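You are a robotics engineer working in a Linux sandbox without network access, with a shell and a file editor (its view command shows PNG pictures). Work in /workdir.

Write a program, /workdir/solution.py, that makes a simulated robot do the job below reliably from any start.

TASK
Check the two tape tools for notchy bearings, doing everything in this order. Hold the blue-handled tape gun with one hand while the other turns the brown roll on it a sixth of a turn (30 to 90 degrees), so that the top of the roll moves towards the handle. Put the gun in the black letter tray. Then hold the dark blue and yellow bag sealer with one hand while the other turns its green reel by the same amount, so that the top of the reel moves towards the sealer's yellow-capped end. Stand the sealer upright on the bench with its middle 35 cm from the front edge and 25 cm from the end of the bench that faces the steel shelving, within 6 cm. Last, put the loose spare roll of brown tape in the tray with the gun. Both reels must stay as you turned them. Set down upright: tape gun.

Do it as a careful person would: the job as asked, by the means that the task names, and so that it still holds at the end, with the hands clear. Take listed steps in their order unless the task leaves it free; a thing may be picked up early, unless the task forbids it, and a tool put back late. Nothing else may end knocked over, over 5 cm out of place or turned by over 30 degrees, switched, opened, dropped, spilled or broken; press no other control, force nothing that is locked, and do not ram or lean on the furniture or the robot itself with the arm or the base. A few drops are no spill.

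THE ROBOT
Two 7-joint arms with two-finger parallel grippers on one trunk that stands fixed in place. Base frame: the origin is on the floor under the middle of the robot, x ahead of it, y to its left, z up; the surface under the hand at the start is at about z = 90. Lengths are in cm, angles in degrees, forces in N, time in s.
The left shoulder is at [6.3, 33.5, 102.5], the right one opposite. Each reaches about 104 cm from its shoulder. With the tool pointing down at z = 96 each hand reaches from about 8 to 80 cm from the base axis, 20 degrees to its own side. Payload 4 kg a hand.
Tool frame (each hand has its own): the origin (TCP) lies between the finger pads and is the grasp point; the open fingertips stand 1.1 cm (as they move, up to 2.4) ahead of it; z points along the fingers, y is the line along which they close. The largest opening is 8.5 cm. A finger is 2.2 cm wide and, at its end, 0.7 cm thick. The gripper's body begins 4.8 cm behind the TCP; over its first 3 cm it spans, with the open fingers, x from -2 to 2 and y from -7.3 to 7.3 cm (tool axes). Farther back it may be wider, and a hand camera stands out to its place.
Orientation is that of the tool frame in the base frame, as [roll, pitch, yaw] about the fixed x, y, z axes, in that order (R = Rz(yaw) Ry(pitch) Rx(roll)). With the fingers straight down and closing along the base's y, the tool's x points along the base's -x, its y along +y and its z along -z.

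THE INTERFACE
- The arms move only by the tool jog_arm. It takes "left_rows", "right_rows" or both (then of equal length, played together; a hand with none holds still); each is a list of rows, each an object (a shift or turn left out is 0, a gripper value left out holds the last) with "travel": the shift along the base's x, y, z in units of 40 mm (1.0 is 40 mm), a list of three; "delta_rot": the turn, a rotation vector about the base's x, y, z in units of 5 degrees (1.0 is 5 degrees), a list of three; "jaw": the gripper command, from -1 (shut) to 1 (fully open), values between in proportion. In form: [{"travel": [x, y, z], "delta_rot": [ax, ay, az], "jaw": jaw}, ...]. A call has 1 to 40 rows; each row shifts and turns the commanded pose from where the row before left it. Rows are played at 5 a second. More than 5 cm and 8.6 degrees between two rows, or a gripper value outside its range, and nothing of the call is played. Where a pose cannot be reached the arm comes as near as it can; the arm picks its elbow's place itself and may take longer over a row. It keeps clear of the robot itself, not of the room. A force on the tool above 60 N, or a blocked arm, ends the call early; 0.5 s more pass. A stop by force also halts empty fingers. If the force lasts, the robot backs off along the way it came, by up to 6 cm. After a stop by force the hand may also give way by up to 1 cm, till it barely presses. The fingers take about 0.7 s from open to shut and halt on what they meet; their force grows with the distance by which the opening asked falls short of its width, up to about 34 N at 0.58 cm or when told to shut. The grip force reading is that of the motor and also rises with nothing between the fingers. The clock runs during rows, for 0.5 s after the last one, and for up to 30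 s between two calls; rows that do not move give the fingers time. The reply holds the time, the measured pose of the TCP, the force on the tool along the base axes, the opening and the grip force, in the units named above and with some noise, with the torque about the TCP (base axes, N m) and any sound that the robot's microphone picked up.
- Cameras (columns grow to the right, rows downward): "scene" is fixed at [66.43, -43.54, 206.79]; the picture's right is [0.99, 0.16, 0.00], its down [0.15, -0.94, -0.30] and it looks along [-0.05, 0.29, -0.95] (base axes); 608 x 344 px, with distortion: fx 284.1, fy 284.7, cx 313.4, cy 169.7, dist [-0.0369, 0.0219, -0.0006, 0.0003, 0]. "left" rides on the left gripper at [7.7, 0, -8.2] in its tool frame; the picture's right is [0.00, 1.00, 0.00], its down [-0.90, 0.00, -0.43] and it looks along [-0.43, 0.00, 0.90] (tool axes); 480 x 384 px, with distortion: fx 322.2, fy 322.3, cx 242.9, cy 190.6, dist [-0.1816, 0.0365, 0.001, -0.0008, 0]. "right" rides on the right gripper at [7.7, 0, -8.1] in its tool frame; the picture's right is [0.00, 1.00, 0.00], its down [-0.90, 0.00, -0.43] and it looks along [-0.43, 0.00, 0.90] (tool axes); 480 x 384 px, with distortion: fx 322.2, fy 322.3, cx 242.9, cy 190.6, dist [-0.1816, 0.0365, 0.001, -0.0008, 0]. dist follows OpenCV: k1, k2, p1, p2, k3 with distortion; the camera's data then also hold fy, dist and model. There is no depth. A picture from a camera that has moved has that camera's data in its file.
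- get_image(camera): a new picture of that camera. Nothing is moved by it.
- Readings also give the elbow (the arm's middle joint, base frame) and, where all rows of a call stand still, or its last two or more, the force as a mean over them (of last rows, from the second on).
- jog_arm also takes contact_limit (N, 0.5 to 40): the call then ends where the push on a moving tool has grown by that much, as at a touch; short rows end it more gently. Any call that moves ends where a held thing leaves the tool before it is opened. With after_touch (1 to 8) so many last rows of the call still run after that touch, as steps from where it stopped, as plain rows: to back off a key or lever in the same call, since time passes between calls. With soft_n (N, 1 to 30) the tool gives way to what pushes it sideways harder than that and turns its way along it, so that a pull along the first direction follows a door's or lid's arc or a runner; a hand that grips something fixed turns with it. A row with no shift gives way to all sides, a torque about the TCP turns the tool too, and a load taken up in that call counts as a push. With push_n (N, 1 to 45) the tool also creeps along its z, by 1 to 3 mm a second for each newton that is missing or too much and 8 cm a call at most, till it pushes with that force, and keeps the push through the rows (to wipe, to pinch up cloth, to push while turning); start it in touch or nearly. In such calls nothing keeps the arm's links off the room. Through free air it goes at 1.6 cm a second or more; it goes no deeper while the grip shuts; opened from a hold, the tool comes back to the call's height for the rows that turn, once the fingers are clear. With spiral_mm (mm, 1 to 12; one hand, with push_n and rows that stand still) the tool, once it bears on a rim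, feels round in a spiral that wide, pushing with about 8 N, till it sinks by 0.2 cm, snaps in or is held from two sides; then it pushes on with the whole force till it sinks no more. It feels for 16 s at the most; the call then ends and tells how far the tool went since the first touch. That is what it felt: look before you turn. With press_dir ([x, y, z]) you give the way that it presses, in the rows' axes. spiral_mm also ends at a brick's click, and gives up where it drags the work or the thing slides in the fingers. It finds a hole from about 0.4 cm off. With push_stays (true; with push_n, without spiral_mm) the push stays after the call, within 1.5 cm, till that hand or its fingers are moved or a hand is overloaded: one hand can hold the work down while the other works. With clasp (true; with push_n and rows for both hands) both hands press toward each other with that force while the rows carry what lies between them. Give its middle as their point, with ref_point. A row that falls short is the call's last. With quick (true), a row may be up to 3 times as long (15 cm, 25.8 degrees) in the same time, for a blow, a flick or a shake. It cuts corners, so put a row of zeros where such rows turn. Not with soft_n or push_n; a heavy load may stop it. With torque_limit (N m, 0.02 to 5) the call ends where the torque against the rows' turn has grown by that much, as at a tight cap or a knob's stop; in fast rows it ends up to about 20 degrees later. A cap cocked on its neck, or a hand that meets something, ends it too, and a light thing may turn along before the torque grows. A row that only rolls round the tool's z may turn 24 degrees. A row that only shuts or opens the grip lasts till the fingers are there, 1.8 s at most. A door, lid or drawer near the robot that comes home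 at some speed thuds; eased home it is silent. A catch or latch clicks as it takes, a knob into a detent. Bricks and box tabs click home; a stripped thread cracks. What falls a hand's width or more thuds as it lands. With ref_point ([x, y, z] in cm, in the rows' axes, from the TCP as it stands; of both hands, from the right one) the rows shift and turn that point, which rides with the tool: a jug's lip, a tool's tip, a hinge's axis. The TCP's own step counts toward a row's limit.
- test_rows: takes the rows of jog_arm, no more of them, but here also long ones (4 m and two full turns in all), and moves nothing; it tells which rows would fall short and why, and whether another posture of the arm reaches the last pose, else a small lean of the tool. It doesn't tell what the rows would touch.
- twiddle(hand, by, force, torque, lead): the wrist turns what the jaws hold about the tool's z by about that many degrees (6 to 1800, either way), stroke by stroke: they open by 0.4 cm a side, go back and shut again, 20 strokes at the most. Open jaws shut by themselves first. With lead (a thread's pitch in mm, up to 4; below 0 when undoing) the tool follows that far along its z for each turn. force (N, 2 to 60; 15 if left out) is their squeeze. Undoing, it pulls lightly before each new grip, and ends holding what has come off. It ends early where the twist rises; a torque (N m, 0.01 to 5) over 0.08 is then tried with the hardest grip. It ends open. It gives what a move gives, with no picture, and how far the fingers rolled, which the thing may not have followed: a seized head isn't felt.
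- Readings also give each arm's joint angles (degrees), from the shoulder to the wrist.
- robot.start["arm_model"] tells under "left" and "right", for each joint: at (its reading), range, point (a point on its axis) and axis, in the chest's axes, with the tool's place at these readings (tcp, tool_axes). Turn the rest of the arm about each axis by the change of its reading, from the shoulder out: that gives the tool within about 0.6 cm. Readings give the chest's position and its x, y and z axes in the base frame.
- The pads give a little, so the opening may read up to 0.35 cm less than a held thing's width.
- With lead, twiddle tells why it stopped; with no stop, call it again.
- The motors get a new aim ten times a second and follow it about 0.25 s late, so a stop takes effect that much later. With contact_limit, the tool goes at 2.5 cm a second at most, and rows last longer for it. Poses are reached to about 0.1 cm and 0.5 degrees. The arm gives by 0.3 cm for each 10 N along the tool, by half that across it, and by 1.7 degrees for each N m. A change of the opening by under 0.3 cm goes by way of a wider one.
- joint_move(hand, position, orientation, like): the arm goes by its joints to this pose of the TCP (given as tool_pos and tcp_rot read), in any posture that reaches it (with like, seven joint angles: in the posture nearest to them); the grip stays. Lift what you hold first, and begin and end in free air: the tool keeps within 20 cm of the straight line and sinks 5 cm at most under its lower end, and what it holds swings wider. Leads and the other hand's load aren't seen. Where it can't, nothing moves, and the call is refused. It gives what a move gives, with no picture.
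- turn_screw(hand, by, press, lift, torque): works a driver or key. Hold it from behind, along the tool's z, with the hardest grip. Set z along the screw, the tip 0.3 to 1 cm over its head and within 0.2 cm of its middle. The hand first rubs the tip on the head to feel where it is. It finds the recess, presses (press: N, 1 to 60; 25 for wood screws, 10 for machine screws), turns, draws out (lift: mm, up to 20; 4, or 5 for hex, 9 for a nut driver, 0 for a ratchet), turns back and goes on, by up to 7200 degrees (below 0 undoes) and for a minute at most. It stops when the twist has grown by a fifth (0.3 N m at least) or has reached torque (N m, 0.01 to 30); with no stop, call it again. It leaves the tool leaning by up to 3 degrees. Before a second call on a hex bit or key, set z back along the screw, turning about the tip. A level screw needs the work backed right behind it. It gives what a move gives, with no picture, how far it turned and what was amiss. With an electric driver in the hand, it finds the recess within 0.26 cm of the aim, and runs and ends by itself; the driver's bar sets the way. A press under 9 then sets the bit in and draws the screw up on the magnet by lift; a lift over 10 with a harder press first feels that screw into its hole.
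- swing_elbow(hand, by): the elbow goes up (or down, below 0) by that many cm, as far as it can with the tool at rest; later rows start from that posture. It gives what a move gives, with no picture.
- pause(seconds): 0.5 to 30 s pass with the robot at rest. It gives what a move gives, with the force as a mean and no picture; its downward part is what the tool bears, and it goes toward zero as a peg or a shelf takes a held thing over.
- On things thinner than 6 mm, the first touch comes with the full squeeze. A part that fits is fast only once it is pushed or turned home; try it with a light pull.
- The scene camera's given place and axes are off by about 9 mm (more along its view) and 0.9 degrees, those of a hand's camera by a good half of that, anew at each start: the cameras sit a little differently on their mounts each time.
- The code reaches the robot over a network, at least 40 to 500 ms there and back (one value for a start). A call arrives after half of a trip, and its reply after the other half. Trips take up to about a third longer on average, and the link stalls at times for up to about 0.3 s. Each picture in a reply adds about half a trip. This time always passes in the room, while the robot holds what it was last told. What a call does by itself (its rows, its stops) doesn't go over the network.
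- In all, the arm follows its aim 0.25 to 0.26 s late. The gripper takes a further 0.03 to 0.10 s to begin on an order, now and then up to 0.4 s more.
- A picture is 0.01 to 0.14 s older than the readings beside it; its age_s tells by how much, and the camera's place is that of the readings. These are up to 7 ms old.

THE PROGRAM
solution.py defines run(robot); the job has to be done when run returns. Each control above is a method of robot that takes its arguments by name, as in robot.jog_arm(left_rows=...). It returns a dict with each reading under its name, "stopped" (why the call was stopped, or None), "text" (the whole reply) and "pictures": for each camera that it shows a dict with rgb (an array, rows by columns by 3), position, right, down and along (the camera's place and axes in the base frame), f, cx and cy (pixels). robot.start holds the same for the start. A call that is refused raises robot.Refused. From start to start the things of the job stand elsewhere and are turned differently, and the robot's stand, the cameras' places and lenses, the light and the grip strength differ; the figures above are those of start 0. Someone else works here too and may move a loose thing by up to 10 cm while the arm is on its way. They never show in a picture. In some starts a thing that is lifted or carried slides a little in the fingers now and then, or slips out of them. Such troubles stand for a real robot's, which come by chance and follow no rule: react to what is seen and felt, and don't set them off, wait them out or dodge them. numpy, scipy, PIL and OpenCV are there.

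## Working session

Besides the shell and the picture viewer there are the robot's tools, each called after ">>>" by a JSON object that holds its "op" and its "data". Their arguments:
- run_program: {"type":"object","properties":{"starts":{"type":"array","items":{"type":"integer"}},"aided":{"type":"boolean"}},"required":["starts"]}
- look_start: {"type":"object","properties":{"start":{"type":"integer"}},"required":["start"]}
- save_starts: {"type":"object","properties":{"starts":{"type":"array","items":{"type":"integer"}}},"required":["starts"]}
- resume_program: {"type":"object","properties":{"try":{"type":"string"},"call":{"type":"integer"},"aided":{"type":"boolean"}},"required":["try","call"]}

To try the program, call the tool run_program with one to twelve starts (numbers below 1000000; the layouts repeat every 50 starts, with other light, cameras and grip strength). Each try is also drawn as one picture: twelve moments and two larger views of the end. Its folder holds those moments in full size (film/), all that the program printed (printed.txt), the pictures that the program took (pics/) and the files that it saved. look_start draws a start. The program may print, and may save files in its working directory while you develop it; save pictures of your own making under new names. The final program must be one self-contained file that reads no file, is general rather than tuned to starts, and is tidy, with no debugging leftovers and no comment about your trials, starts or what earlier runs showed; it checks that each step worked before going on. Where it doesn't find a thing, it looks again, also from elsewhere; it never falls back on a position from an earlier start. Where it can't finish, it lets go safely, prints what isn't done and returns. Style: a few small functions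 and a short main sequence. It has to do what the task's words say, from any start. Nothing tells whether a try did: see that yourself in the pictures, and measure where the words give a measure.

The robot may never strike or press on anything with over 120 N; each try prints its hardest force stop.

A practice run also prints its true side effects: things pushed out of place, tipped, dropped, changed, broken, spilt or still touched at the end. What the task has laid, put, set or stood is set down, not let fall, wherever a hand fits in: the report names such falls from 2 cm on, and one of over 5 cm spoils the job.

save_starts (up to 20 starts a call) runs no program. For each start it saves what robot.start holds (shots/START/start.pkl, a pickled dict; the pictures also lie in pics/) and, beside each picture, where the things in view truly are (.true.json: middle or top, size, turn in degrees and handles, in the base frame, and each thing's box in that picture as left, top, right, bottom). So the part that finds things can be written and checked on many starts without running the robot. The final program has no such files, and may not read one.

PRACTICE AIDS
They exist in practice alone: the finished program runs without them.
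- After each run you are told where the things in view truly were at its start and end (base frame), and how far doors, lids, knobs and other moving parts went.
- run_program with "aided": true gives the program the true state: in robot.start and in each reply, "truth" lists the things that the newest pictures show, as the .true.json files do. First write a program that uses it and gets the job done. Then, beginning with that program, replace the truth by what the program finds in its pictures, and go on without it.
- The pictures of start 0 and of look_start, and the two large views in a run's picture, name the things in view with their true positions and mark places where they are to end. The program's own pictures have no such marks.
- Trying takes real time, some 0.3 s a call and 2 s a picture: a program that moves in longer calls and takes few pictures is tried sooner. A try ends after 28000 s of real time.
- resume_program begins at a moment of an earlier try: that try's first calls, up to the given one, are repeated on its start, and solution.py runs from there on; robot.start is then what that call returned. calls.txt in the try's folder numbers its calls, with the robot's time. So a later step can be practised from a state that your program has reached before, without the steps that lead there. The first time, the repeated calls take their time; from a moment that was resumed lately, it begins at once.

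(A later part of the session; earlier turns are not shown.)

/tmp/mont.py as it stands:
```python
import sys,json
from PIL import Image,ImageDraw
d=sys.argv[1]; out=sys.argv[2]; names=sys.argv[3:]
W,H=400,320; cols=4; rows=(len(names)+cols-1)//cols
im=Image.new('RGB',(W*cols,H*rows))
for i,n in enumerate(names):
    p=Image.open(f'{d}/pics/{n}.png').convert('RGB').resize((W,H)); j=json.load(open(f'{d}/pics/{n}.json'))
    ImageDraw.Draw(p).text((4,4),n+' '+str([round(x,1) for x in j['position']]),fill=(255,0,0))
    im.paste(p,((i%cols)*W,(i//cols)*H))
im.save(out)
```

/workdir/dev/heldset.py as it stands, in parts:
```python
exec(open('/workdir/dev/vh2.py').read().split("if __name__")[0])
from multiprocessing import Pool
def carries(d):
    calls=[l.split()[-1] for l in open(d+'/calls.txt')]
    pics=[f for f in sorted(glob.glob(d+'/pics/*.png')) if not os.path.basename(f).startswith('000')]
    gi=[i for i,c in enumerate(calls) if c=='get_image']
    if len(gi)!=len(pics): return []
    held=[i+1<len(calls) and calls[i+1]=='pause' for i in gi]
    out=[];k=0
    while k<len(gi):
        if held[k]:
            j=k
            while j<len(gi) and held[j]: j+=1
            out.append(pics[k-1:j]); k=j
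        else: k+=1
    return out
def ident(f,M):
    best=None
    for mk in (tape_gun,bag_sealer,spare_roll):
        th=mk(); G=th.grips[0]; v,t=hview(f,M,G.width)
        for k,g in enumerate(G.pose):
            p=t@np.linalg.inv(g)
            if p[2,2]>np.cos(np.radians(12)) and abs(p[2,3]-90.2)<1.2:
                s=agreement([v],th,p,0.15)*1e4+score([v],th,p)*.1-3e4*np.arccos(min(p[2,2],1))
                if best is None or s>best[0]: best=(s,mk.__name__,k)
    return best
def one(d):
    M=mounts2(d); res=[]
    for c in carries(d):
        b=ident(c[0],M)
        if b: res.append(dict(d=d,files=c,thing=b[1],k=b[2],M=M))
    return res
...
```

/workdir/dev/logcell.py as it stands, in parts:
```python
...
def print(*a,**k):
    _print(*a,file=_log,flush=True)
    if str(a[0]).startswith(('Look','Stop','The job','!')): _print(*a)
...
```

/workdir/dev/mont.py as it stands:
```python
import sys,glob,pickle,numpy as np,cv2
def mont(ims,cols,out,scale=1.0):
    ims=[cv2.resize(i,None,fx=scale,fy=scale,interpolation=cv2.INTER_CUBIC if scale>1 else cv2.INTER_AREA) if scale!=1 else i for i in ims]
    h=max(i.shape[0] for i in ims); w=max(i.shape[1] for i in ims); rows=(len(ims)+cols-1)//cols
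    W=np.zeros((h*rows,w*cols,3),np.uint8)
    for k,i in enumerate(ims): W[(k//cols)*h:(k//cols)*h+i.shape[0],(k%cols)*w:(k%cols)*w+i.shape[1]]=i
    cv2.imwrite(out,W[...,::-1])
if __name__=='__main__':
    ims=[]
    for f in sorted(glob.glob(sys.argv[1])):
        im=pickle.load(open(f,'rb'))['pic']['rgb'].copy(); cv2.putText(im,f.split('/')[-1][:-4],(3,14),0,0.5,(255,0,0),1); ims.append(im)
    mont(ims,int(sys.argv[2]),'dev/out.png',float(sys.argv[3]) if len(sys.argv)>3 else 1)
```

View /workdir/runs/028_start162/film.png

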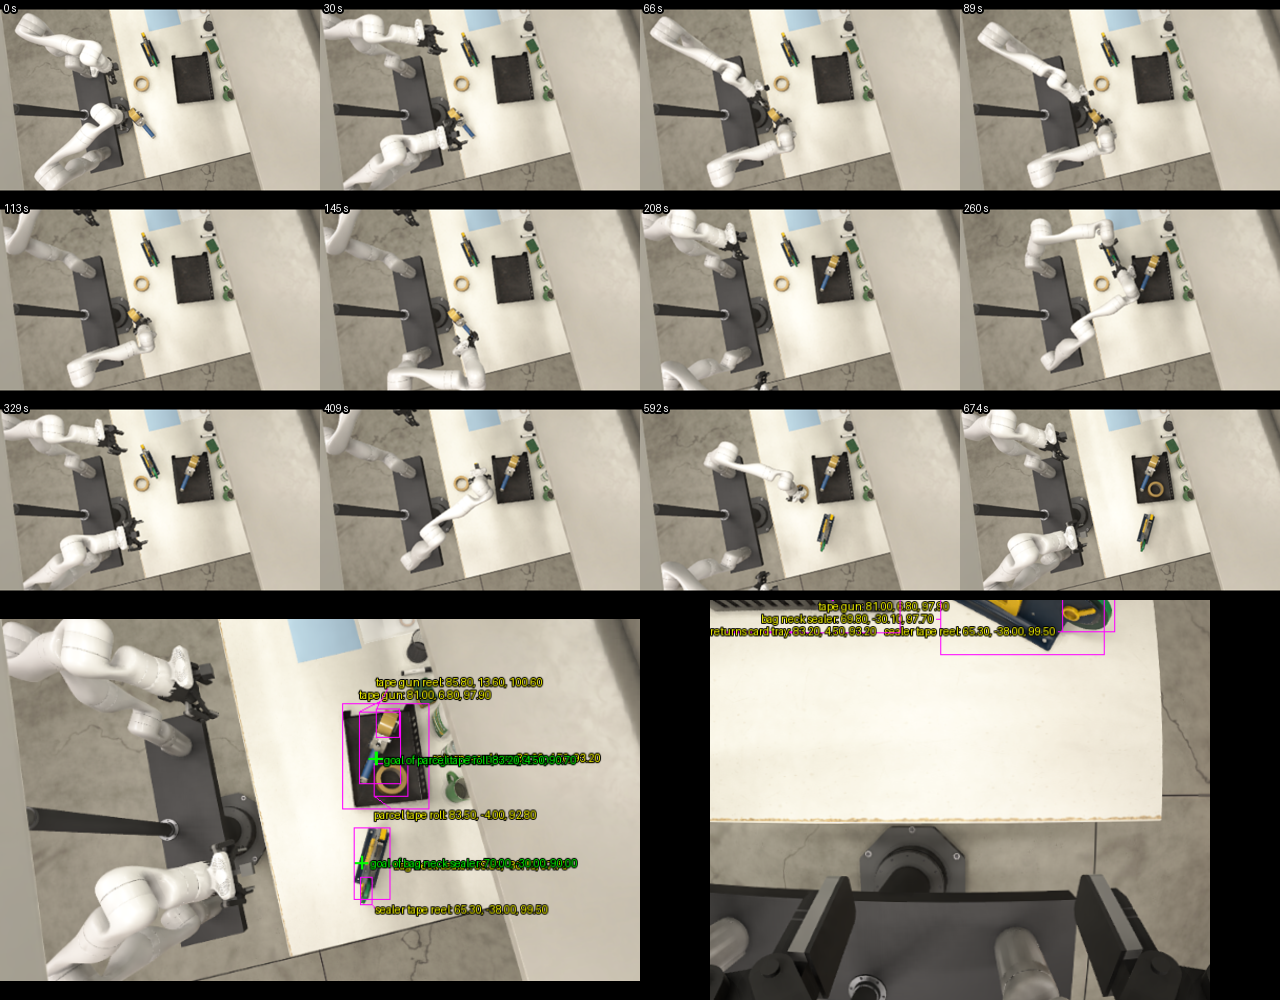

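>>> {"op": "run_program", "data": {"starts": [157,159,197,168,148,156,144,145,165,158], "aided": false}}

```text
start 157: the program ran to its end; ended at 651 s after 393 calls; force stops 0; side effects: none; picture: runs/029_start157/film.png
truly, at the start (base frame, cm): tape gun middle [67.9, -31.8, 97.5], turned -44.0 degrees; tape gun reel middle [73.4, -25.6, 100.2], turned to 0.0 degrees (shut 0.0, open 360.0); card tray top [92.0, -3.0, 90.4], turned -90.0 degrees; bag neck sealer middle [64.4, 18.7, 97.7], turned 170.0 degrees; sealer tape reel middle [62.9, 9.7, 99.5], turned to -0.0 degrees (shut 0.0, open 360.0); packing bench end top [88.5, -38.5, 90.0], turned -90.0 degrees; parcel tape roll middle [62.6, -3.2, 92.4], turned 47.0 degrees; returns card tray middle [92.0, -3.0, 93.2], turned -90.0 degrees; sealer tape arm middle [65.3, 23.7, 97.2], turned to -0.0 degrees (shut 0.0, open 20.0)
truly, at the end (base frame, cm): tape gun middle [92.3, 0.4, 97.9], turned -111.0 degrees; tape gun reel middle [100.2, -2.2, 100.6], turned to 59.8 degrees (shut 0.0, open 360.0); card tray top [92.0, -3.0, 90.4], turned -90.0 degrees; bag neck sealer middle [80.3, -35.3, 97.7], turned 120.0 degrees; sealer tape reel middle [72.4, -39.8, 99.5], turned to 60.8 degrees (shut 0.0, open 360.0); parcel tape roll middle [84.3, -8.2, 92.8], turned 87.0 degrees; returns card tray middle [92.0, -3.0, 93.2], turned -90.0 degrees
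truly, parts that move: tape gun reel turns from 0 (shut) to 360 (open) degrees: 0 at the start, -1.5 to 59.8 on the way, 59.8 at the end; sealer tape reel turns from 0 (shut) to 360 (open) degrees: -0 at the start, -0.4 to 65.1 on the way, 60.8 at the end; sealer tape arm turns from 0 (shut) to 20 (open) degrees: -0 at the start, -0 to -0 on the way, -0 at the end; tape gun roller turns from 0 (shut) to 360 (open) degrees: -6.9 at the start, -11.4 to 8.1 on the way, -11.4 at the end; spray bottle trigger turns from 0 (shut) to 20 (open) degrees: -0 at the start, -0 to -0 on the way, -0 at the end
The reel of the tape gun turned with a drag of 1.0 to 5.3 N at its rim.
Looking again, since the bag sealer has been moved.
The reel of the bag sealer turned with a drag of 0.7 to 2.4 N at its rim.
Looking again, since the spare roll has slid down in the fingers.
The job is done.

start 159: the program ran to its end; ended at 521 s after 316 calls; force stops 0; side effects: none; picture: runs/029_start159/film.png
truly, at the start (base frame, cm): tape gun middle [57.9, -20.6, 97.5], turned 30.0 degrees; tape gun reel middle [53.4, -13.6, 100.2], turned to 0.0 degrees (shut 0.0, open 360.0); card tray top [87.0, 2.0, 90.4], turned -90.0 degrees; bag neck sealer middle [62.9, 20.4, 97.7], turned -180.0 degrees; sealer tape reel middle [62.9, 11.3, 99.5], turned to -0.0 degrees (shut 0.0, open 360.0); packing bench end top [83.5, -33.5, 90.0], turned -90.0 degrees; parcel tape roll middle [47.6, 0.3, 92.4], turned 111.0 degrees; returns card tray middle [87.0, 2.0, 93.2], turned -90.0 degrees; sealer tape arm middle [62.8, 25.5, 97.2], turned to -0.0 degrees (shut 0.0, open 20.0); tape gun roller middle [55.0, -15.5, 91.7], turned to -0.0 degrees (shut 0.0, open 360.0)
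truly, at the end (base frame, cm): tape gun middle [87.5, 5.7, 97.9], turned -110.0 degrees; tape gun reel middle [95.4, 3.2, 100.6], turned to 60.3 degrees (shut 0.0, open 360.0); card tray top [87.0, 2.0, 90.4], turned -90.0 degrees; bag neck sealer middle [75.4, -30.5, 97.7], turned 150.0 degrees; sealer tape reel middle [70.8, -38.3, 99.5], turned to 60.8 degrees (shut 0.0, open 360.0); packing bench end top [83.5, -33.5, 90.0], turned -90.0 degrees; parcel tape roll middle [79.6, -1.8, 92.8], turned 137.0 degrees; returns card tray middle [87.0, 2.0, 93.2], turned -90.0 degrees
truly, parts that move: tape gun reel turns from 0 (shut) to 360 (open) degrees: 0 at the start, -0.1 to 60.3 on the way, 60.3 at the end; sealer tape reel turns from 0 (shut) to 360 (open) degrees: -0 at the start, -0.9 to 62.5 on the way, 60.8 at the end; sealer tape arm turns from 0 (shut) to 20 (open) degrees: -0 at the start, -0 to -0 on the way, -0 at the end; tape gun roller turns from 0 (shut) to 360 (open) degrees: -0 at the start, -10.6 to 37.4 on the way, -7.6 at the end; spray bottle trigger turns from 0 (shut) to 20 (open) degrees: -0 at the start, -0 to -0 on the way, -0 at the end
The reel of the tape gun turned with a drag of 2.0 to 6.1 N at its rim.
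The reel of the bag sealer turned with a drag of 0.7 to 2.3 N at its rim.
The job is done.

start 197: the program ran to its end; ended at 545 s after 302 calls; force stops 0; side effects: none; picture: runs/029_start197/film.png
truly, at the start (base frame, cm): tape gun middle [76.6, -26.3, 97.5], turned 41.0 degrees; tape gun reel middle [70.9, -20.2, 100.2], turned to 0.0 degrees (shut 0.0, open 360.0); card tray top [87.5, 20.2, 90.4], turned 178.0 degrees; bag neck sealer middle [65.6, 2.7, 97.7], turned 175.0 degrees; sealer tape reel middle [64.9, -6.3, 99.5], turned to -0.0 degrees (shut 0.0, open 360.0); packing bench end top [88.5, -33.5, 90.0], turned -90.0 degrees; parcel tape roll middle [52.7, 26.5, 92.4], turned -1.0 degrees; returns card tray middle [87.5, 20.2, 93.2], turned 178.0 degrees; sealer tape arm middle [66.0, 7.8, 97.2], turned to -0.0 degrees (shut 0.0, open 20.0)
truly, at the end (base frame, cm): tape gun middle [86.0, 18.3, 97.9], turned -141.0 degrees; tape gun reel middle [91.5, 12.0, 100.6], turned to 60.0 degrees (shut 0.0, open 360.0); bag neck sealer middle [79.7, -29.6, 97.7], turned 120.0 degrees; sealer tape reel middle [71.9, -34.1, 99.5], turned to 62.5 degrees (shut 0.0, open 360.0); packing bench end top [88.5, -33.5, 90.0], turned -90.0 degrees; parcel tape roll middle [88.5, 28.6, 92.8], turned 74.0 degrees; returns card tray middle [87.5, 20.2, 93.2], turned 178.0 degrees
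truly, parts that move: tape gun reel turns from 0 (shut) to 360 (open) degrees: 0 at the start, 0 to 60 on the way, 60 at the end; sealer tape reel turns from 0 (shut) to 360 (open) degrees: -0 at the start, -2.4 to 64.4 on the way, 62.5 at the end; sealer tape arm turns from 0 (shut) to 20 (open) degrees: -0 at the start, -0 to -0 on the way, -0 at the end; tape gun roller turns from 0 (shut) to 360 (open) degrees: -0 at the start, -8 to 26.7 on the way, -4.6 at the end
The reel of the tape gun turned with a drag of 1.7 to 4.1 N at its rim.
The reel of the bag sealer turned with a drag of 0.4 to 2.2 N at its rim.
The job is done.

start 168: the program ran to its end; ended at 479 s after 275 calls; force stops 0; side effects: none; picture: runs/029_start168/film.png
truly, at the start (base frame, cm): tape gun middle [43.7, -13.5, 97.5], turned 2.0 degrees; tape gun reel middle [43.0, -5.2, 100.2], turned to 0.0 degrees (shut 0.0, open 360.0); card tray top [77.2, 11.9, 90.4], turned 5.0 degrees; bag neck sealer middle [54.2, 39.0, 97.7], turned 171.0 degrees; sealer tape reel middle [52.8, 30.0, 99.5], turned to -0.0 degrees (shut 0.0, open 360.0); packing bench end top [78.5, -28.5, 90.0], turned -90.0 degrees; parcel tape roll middle [39.8, 18.2, 92.4], turned -176.0 degrees; returns card tray middle [77.2, 11.9, 93.2], turned 5.0 degrees; tape gun roller middle [43.5, -7.6, 91.7], turned to -0.0 degrees (shut 0.0, open 360.0); sealer tape arm middle [55.0, 44.0, 97.2], turned to -0.0 degrees (shut 0.0, open 20.0)
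truly, at the end (base frame, cm): tape gun middle [73.5, 13.7, 97.9], turned -16.0 degrees; tape gun reel middle [75.4, 21.8, 100.6], turned to 61.0 degrees (shut 0.0, open 360.0); card tray top [77.2, 11.9, 90.4], turned 5.0 degrees; bag neck sealer middle [69.8, -24.8, 97.7], turned 45.0 degrees; sealer tape reel middle [63.3, -18.3, 99.5], turned to 62.5 degrees (shut 0.0, open 360.0); packing bench end top [78.5, -28.5, 90.0], turned -90.0 degrees; parcel tape roll middle [81.7, 5.9, 92.8], turned 143.0 degrees; returns card tray middle [77.2, 11.9, 93.2], turned 5.0 degrees
truly, parts that move: tape gun reel turns from 0 (shut) to 360 (open) degrees: 0 at the start, -0.3 to 61 on the way, 61 at the end; sealer tape reel turns from 0 (shut) to 360 (open) degrees: -0 at the start, -0 to 67.8 on the way, 62.5 at the end; tape gun roller turns from 0 (shut) to 360 (open) degrees: -0 at the start, -0 to 2.6 on the way, 2.6 at the end; sealer tape arm turns from 0 (shut) to 20 (open) degrees: -0 at the start, -0 to -0 on the way, -0 at the end
The reel of the tape gun turned with a drag of 2.4 to 6.7 N at its rim.
The reel of the bag sealer turned with a drag of 0.2 to 1.8 N at its rim.
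Looking again, since the left hand did not arrive: out of reach.
The job is done.

start 148: the program ran to its end; ended at 594 s after 358 calls; force stops 0; side effects: none; picture: runs/029_start148/film.png
truly, at the start (base frame, cm): tape gun middle [64.0, -11.4, 97.5], turned -6.0 degrees; tape gun reel middle [64.6, -3.1, 100.2], turned to 0.0 degrees (shut 0.0, open 360.0); card tray top [87.0, 7.0, 90.4], turned -90.0 degrees; bag neck sealer middle [69.4, 32.1, 97.7], turned -115.0 degrees; sealer tape reel middle [77.6, 28.2, 99.5], turned to -0.0 degrees (shut 0.0, open 360.0); packing bench end top [83.5, -28.5, 90.0], turned -90.0 degrees; parcel tape roll middle [46.5, 6.9, 92.4], turned -16.0 degrees; returns card tray middle [87.0, 7.0, 93.2], turned -90.0 degrees; sealer tape arm middle [64.8, 34.3, 97.2], turned to -0.0 degrees (shut 0.0, open 20.0)
truly, at the end (base frame, cm): tape gun middle [87.8, 3.5, 97.9], turned -69.0 degrees; tape gun reel middle [95.4, 6.7, 100.6], turned to 63.0 degrees (shut 0.0, open 360.0); bag neck sealer middle [73.3, -25.8, 97.7], turned 120.0 degrees; sealer tape reel middle [65.4, -30.3, 99.5], turned to 59.6 degrees (shut 0.0, open 360.0); packing bench end top [83.5, -28.5, 90.0], turned -90.0 degrees; parcel tape roll middle [79.6, 10.7, 92.8], turned -50.0 degrees; returns card tray middle [87.0, 7.0, 93.2], turned -90.0 degrees
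truly, parts that move: tape gun reel turns from 0 (shut) to 360 (open) degrees: 0 at the start, -0.3 to 63 on the way, 63 at the end; sealer tape reel turns from 0 (shut) to 360 (open) degrees: -0 at the start, -3.4 to 59.6 on the way, 59.6 at the end; sealer tape arm turns from 0 (shut) to 20 (open) degrees: -0 at the start, -0 to -0 on the way, -0 at the end; tape gun roller turns from 0 (shut) to 360 (open) degrees: -0 at the start, -0 to -0 on the way, -0 at the end
The reel of the tape gun turned with a drag of 2.1 to 7.1 N at its rim.
The reel of the bag sealer turned with a drag of 0.6 to 3.3 N at its rim.
Looking again, since the bag sealer has slid down in the fingers.
Looking again, since the spare roll has slid down in the fingers.
The job is done.

start 156: the program ran to its end; ended at 492 s after 316 calls; force stops 0; side effects: none; picture: runs/029_start156/film.png
truly, at the start (base frame, cm): tape gun middle [62.9, -24.8, 97.5], turned 42.0 degrees; tape gun reel middle [57.1, -18.9, 100.2], turned to 0.0 degrees (shut 0.0, open 360.0); card tray top [92.0, -3.0, 90.4], turned -90.0 degrees; bag neck sealer middle [50.2, 22.0, 97.7], turned 172.0 degrees; sealer tape reel middle [48.8, 13.0, 99.5], turned to -0.0 degrees (shut 0.0, open 360.0); packing bench end top [88.5, -38.5, 90.0], turned -90.0 degrees; parcel tape roll middle [60.0, 2.4, 92.4], turned -98.0 degrees; returns card tray middle [92.0, -3.0, 93.2], turned -90.0 degrees; tape gun roller middle [59.0, -20.4, 91.7], turned to -0.0 degrees (shut 0.0, open 360.0)
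truly, at the end (base frame, cm): tape gun middle [92.2, 0.7, 97.9], turned -111.0 degrees; tape gun reel middle [100.1, -2.0, 100.6], turned to 62.7 degrees (shut 0.0, open 360.0); card tray top [92.0, -3.0, 90.4], turned -90.0 degrees; bag neck sealer middle [79.6, -35.0, 97.7], turned 120.0 degrees; sealer tape reel middle [71.7, -39.5, 99.5], turned to 60.2 degrees (shut 0.0, open 360.0); packing bench end top [88.5, -38.5, 90.0], turned -90.0 degrees; parcel tape roll middle [84.0, -8.0, 92.8], turned -90.0 degrees; returns card tray middle [92.0, -3.0, 93.2], turned -90.0 degrees
truly, parts that move: tape gun reel turns from 0 (shut) to 360 (open) degrees: 0 at the start, -0.1 to 62.7 on the way, 62.7 at the end; sealer tape reel turns from 0 (shut) to 360 (open) degrees: -0 at the start, -1.6 to 62.7 on the way, 60.2 at the end; tape gun roller turns from 0 (shut) to 360 (open) degrees: -0 at the start, -0.3 to 23.9 on the way, 5.5 at the end; sealer tape arm turns from 0 (shut) to 20 (open) degrees: -0 at the start, -0 to -0 on the way, -0 at the end
The reel of the tape gun turned with a drag of 0.7 to 5.5 N at its rim.
The reel of the bag sealer turned with a drag of 0.2 to 1.9 N at its rim.
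The job is done.

start 144: the program ran to its end; ended at 463 s after 307 calls; force stops 0; side effects: none; picture: runs/029_start144/film.png
truly, at the start (base frame, cm): tape gun middle [51.7, -29.6, 97.5], turned 44.0 degrees; tape gun reel middle [45.6, -23.9, 100.2], turned to 0.0 degrees (shut 0.0, open 360.0); card tray top [83.8, -1.4, 90.4], turned 173.0 degrees; bag neck sealer middle [52.5, 16.8, 97.7], turned 105.0 degrees; sealer tape reel middle [43.7, 14.4, 99.5], turned to -0.0 degrees (shut 0.0, open 360.0); packing bench end top [83.5, -38.5, 90.0], turned -90.0 degrees; parcel tape roll middle [62.3, -4.8, 92.4], turned 91.0 degrees; returns card tray middle [83.8, -1.4, 93.2], turned 173.0 degrees; sealer tape arm middle [57.4, 18.1, 97.2], turned to -0.0 degrees (shut 0.0, open 20.0); tape gun roller middle [47.6, -25.3, 91.7], turned to -0.0 degrees (shut 0.0, open 360.0)
truly, at the end (base frame, cm): tape gun middle [82.3, -3.3, 97.9], turned -148.0 degrees; tape gun reel middle [87.1, -10.1, 100.6], turned to 64.3 degrees (shut 0.0, open 360.0); bag neck sealer middle [74.9, -35.2, 97.7], turned 105.0 degrees; sealer tape reel middle [66.1, -37.6, 99.5], turned to 61.9 degrees (shut 0.0, open 360.0); packing bench end top [83.5, -38.5, 90.0], turned -90.0 degrees; parcel tape roll middle [86.8, 6.8, 92.8], turned 80.0 degrees; returns card tray middle [83.8, -1.4, 93.2], turned 173.0 degrees
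truly, parts that move: tape gun reel turns from 0 (shut) to 360 (open) degrees: 0 at the start, -0.1 to 64.3 on the way, 64.3 at the end; sealer tape reel turns from 0 (shut) to 360 (open) degrees: -0 at the start, -0.8 to 64.8 on the way, 61.9 at the end; sealer tape arm turns from 0 (shut) to 20 (open) degrees: -0 at the start, -0 to -0 on the way, -0 at the end; tape gun roller turns from 0 (shut) to 360 (open) degrees: -0 at the start, -1.1 to 30.2 on the way, -0.5 at the end
The reel of the tape gun turned with a drag of 2.3 to 7.0 N at its rim.
The reel of the bag sealer turned with a drag of 0.5 to 1.5 N at its rim.
The job is done.

start 145: the program ran to its end; ended at 804 s after 460 calls; force stops 0; side effects: none; picture: runs/029_start145/film.png
truly, at the start (base frame, cm): tape gun middle [54.1, -3.5, 97.5], turned 64.0 degrees; tape gun reel middle [46.5, -0.1, 100.2], turned to 0.0 degrees (shut 0.0, open 360.0); card tray top [87.0, 2.0, 90.4], turned -90.0 degrees; bag neck sealer middle [77.9, 23.0, 97.7], turned -104.0 degrees; sealer tape reel middle [86.7, 20.8, 99.5], turned to -0.0 degrees (shut 0.0, open 360.0); packing bench end top [83.5, -33.5, 90.0], turned -90.0 degrees; parcel tape roll middle [45.8, 13.3, 92.4], turned 90.0 degrees; returns card tray middle [87.0, 2.0, 93.2], turned -90.0 degrees; tape gun roller middle [48.9, -0.8, 91.7], turned to -0.0 degrees (shut 0.0, open 360.0); sealer tape arm middle [72.9, 24.2, 97.2], turned to -0.0 degrees (shut 0.0, open 20.0)
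truly, at the end (base frame, cm): tape gun middle [89.4, 4.6, 97.9], turned -121.0 degrees; tape gun reel middle [96.7, 0.7, 100.6], turned to 61.2 degrees (shut 0.0, open 360.0); card tray top [87.0, 2.0, 90.4], turned -90.0 degrees; bag neck sealer middle [74.7, -29.3, 97.7], turned 121.0 degrees; sealer tape reel middle [66.9, -33.9, 99.5], turned to 61.0 degrees (shut 0.0, open 360.0); packing bench end top [83.5, -33.5, 90.0], turned -90.0 degrees; parcel tape roll middle [78.8, -0.8, 92.8], turned 83.0 degrees; returns card tray middle [87.0, 2.0, 93.2], turned -90.0 degrees
truly, parts that move: tape gun reel turns from 0 (shut) to 360 (open) degrees: 0 at the start, -0.3 to 61.2 on the way, 61.2 at the end; sealer tape reel turns from 0 (shut) to 360 (open) degrees: -0 at the start, -0.6 to 62.3 on the way, 61 at the end; tape gun roller turns from 0 (shut) to 360 (open) degrees: -0 at the start, -226 to 37.8 on the way, -218.5 at the end; sealer tape arm turns from 0 (shut) to 20 (open) degrees: -0 at the start, -0 to -0 on the way, -0 at the end
The reel of the tape gun turned with a drag of 2.3 to 8.1 N at its rim.
Looking again, since the bag sealer has slid down in the fingers.
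The reel of the bag sealer turned with a drag of 0.2 to 2.1 N at its rim.
Looking again, since the bag sealer has slid down in the fingers.
Looking again, since the spare roll has slipped out of the fingers.
Looking again, since the spare roll has slid down in the fingers.
The job is done.

start 165: the program ran to its end; ended at 521 s after 275 calls; force stops 0; side effects: none; picture: runs/029_start165/film.png
truly, at the start (base frame, cm): tape gun middle [59.5, -32.6, 97.5], turned -37.0 degrees; tape gun reel middle [64.2, -25.7, 100.2], turned to 0.0 degrees (shut 0.0, open 360.0); card tray top [82.0, -3.0, 90.4], turned -90.0 degrees; bag neck sealer middle [55.0, 18.6, 97.7], turned 180.0 degrees; sealer tape reel middle [55.0, 9.5, 99.5], turned to -0.0 degrees (shut 0.0, open 360.0); packing bench end top [78.5, -38.5, 90.0], turned -90.0 degrees; parcel tape roll middle [43.1, -8.9, 92.4], turned -153.0 degrees; returns card tray middle [82.0, -3.0, 93.2], turned -90.0 degrees
truly, at the end (base frame, cm): tape gun middle [84.5, -4.1, 97.9], turned -50.0 degrees; bag neck sealer middle [70.5, -35.4, 97.7], turned 151.0 degrees; sealer tape reel middle [66.0, -43.3, 99.5], turned to 58.9 degrees (shut 0.0, open 360.0); packing bench end top [78.5, -38.5, 90.0], turned -90.0 degrees; parcel tape roll middle [74.6, 0.8, 92.8], turned -135.0 degrees; returns card tray middle [82.0, -3.0, 93.2], turned -90.0 degrees
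truly, parts that move: tape gun reel turns from 0 (shut) to 360 (open) degrees: 0 at the start, -0.3 to 66.4 on the way, 66.4 at the end; sealer tape reel turns from 0 (shut) to 360 (open) degrees: -0 at the start, -2.9 to 59.5 on the way, 58.9 at the end; sealer tape arm turns from 0 (shut) to 20 (open) degrees: -0 at the start, -0 to -0 on the way, -0 at the end; tape gun roller turns from 0 (shut) to 360 (open) degrees: 4.1 at the start, 4.1 to 4.1 on the way, 4.1 at the end
The reel of the tape gun turned with a drag of 2.1 to 6.5 N at its rim.
The reel of the bag sealer turned with a drag of 0.6 to 2.0 N at its rim.
The job is done.

start 158: the program ran to its end; ended at 594 s after 313 calls; force stops 0; side effects: none; picture: runs/029_start158/film.png
truly, at the start (base frame, cm): tape gun middle [64.4, -30.1, 97.5], turned -5.0 degrees; tape gun reel middle [64.8, -21.8, 100.2], turned to 0.0 degrees (shut 0.0, open 360.0); card tray top [89.3, 19.0, 90.4], turned 4.0 degrees; bag neck sealer middle [53.5, 22.9, 97.7], turned 110.0 degrees; sealer tape reel middle [44.9, 19.8, 99.5], turned to -0.0 degrees (shut 0.0, open 360.0); packing bench end top [88.5, -33.5, 90.0], turned -90.0 degrees; parcel tape roll middle [59.5, -5.0, 92.4], turned -88.0 degrees; returns card tray middle [89.3, 19.0, 93.2], turned 4.0 degrees; sealer tape arm middle [58.2, 24.6, 97.2], turned to -0.0 degrees (shut 0.0, open 20.0)
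truly, at the end (base frame, cm): tape gun middle [88.6, 16.9, 97.9], turned -136.0 degrees; tape gun reel middle [94.6, 11.1, 100.6], turned to 62.4 degrees (shut 0.0, open 360.0); bag neck sealer middle [80.3, -30.3, 97.7], turned 105.0 degrees; sealer tape reel middle [71.5, -32.6, 99.5], turned to 60.8 degrees (shut 0.0, open 360.0); packing bench end top [88.5, -33.5, 90.0], turned -90.0 degrees; parcel tape roll middle [91.5, 27.5, 92.8], turned -1.0 degrees; returns card tray middle [89.3, 19.0, 93.2], turned 4.0 degrees
truly, parts that move: tape gun reel turns from 0 (shut) to 360 (open) degrees: 0 at the start, -0.4 to 62.4 on the way, 62.4 at the end; sealer tape reel turns from 0 (shut) to 360 (open) degrees: -0 at the start, -0 to 64.3 on the way, 60.8 at the end; sealer tape arm turns from 0 (shut) to 20 (open) degrees: -0 at the start, -0 to -0 on the way, -0 at the end; tape gun roller turns from 0 (shut) to 360 (open) degrees: -0 at the start, -4.1 to 32.8 on the way, 1 at the end
The reel of the tape gun turned with a drag of 2.2 to 6.7 N at its rim.
The reel of the bag sealer turned with a drag of 0.3 to 2.5 N at its rim.
The job is done.
```

```bash
cd /workdir && cmp solution.py runs/029_start158/solution.py && cmp solution.py dev/final_v6.py && echo "final file = the one tried" && cat > /tmp/slip.py <<'E'
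exec(open('/workdir/dev/heldset.py').read().split("if __name__")[0])
d='runs/029_start145'; R=[r for r in one(d) if r['thing']=='spare_roll']
pics=[f for f in sorted(glob.glob(d+'/pics/*.png'))]
last=R[0]['files']; i=pics.index(last[-1])
print(*[os.path.basename(f)[:-4] for f in last[-2:]+pics[i+1:i+3]])
E
python3 /tmp/mont.py runs/029_start145 /tmp/m145.png $(python3 /tmp/slip.py)
```

```text
final file = the one triedTraceback (most recent call last):
  File "/tmp/slip.py", line 1, in <module>
    exec(open('/workdir/dev/heldset.py').read().split("if __name__")[0])
    ~~~~^^^^^^^^^^^^^^^^^^^^^^^^^^^^^^^^^^^^^^^^^^^^^^^^^^^^^^^^^^^^^^^^
  File "<string>", line 1
    exec(open('/workdir/dev/vh2.py').read().split("
                                                  ^
SyntaxError: unterminated string literal (detected at line 1)
Traceback (most recent call last):
AttributeError: '_idat' object has no attribute 'fileno'

During handling of the above exception, another exception occurred:

Traceback (most recent call last):
  File "/tmp/mont.py", line 10, in <module>
    im.save(out)
    ~~~~~~~^^^^^
ValueError: cannot write empty image
```

View /tmp/m145.png

```text
The path /tmp/m145.png does not exist. Please provide a valid path.
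```

```bash
cd /workdir && sed -i "1s/.*/exec(open('\/workdir\/dev\/heldset.py').read().rsplit('if __name__',1)[0])/" /tmp/slip.py && python3 /tmp/mont.py runs/029_start145 /tmp/m145.png $(python3 /tmp/slip.py)
```

```text
(no output)
```

View /tmp/m145.png

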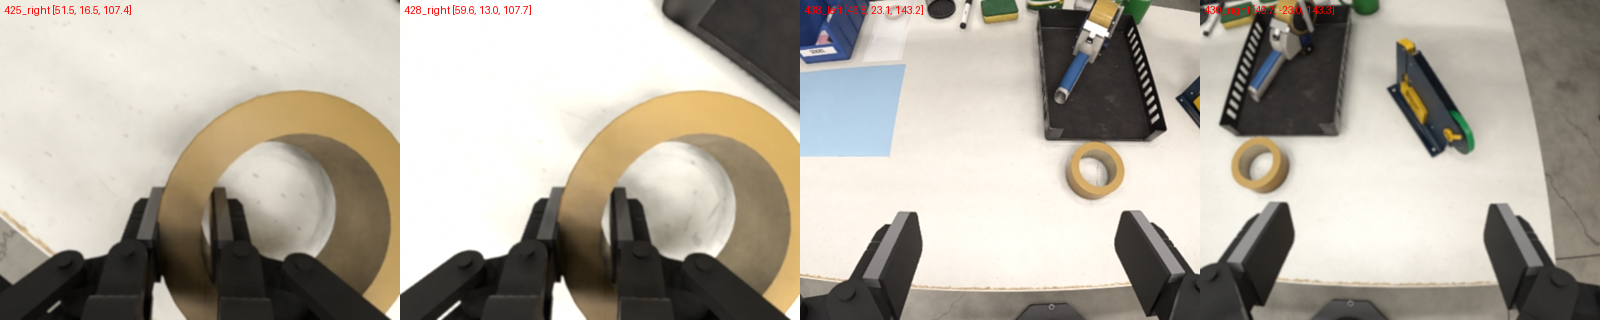

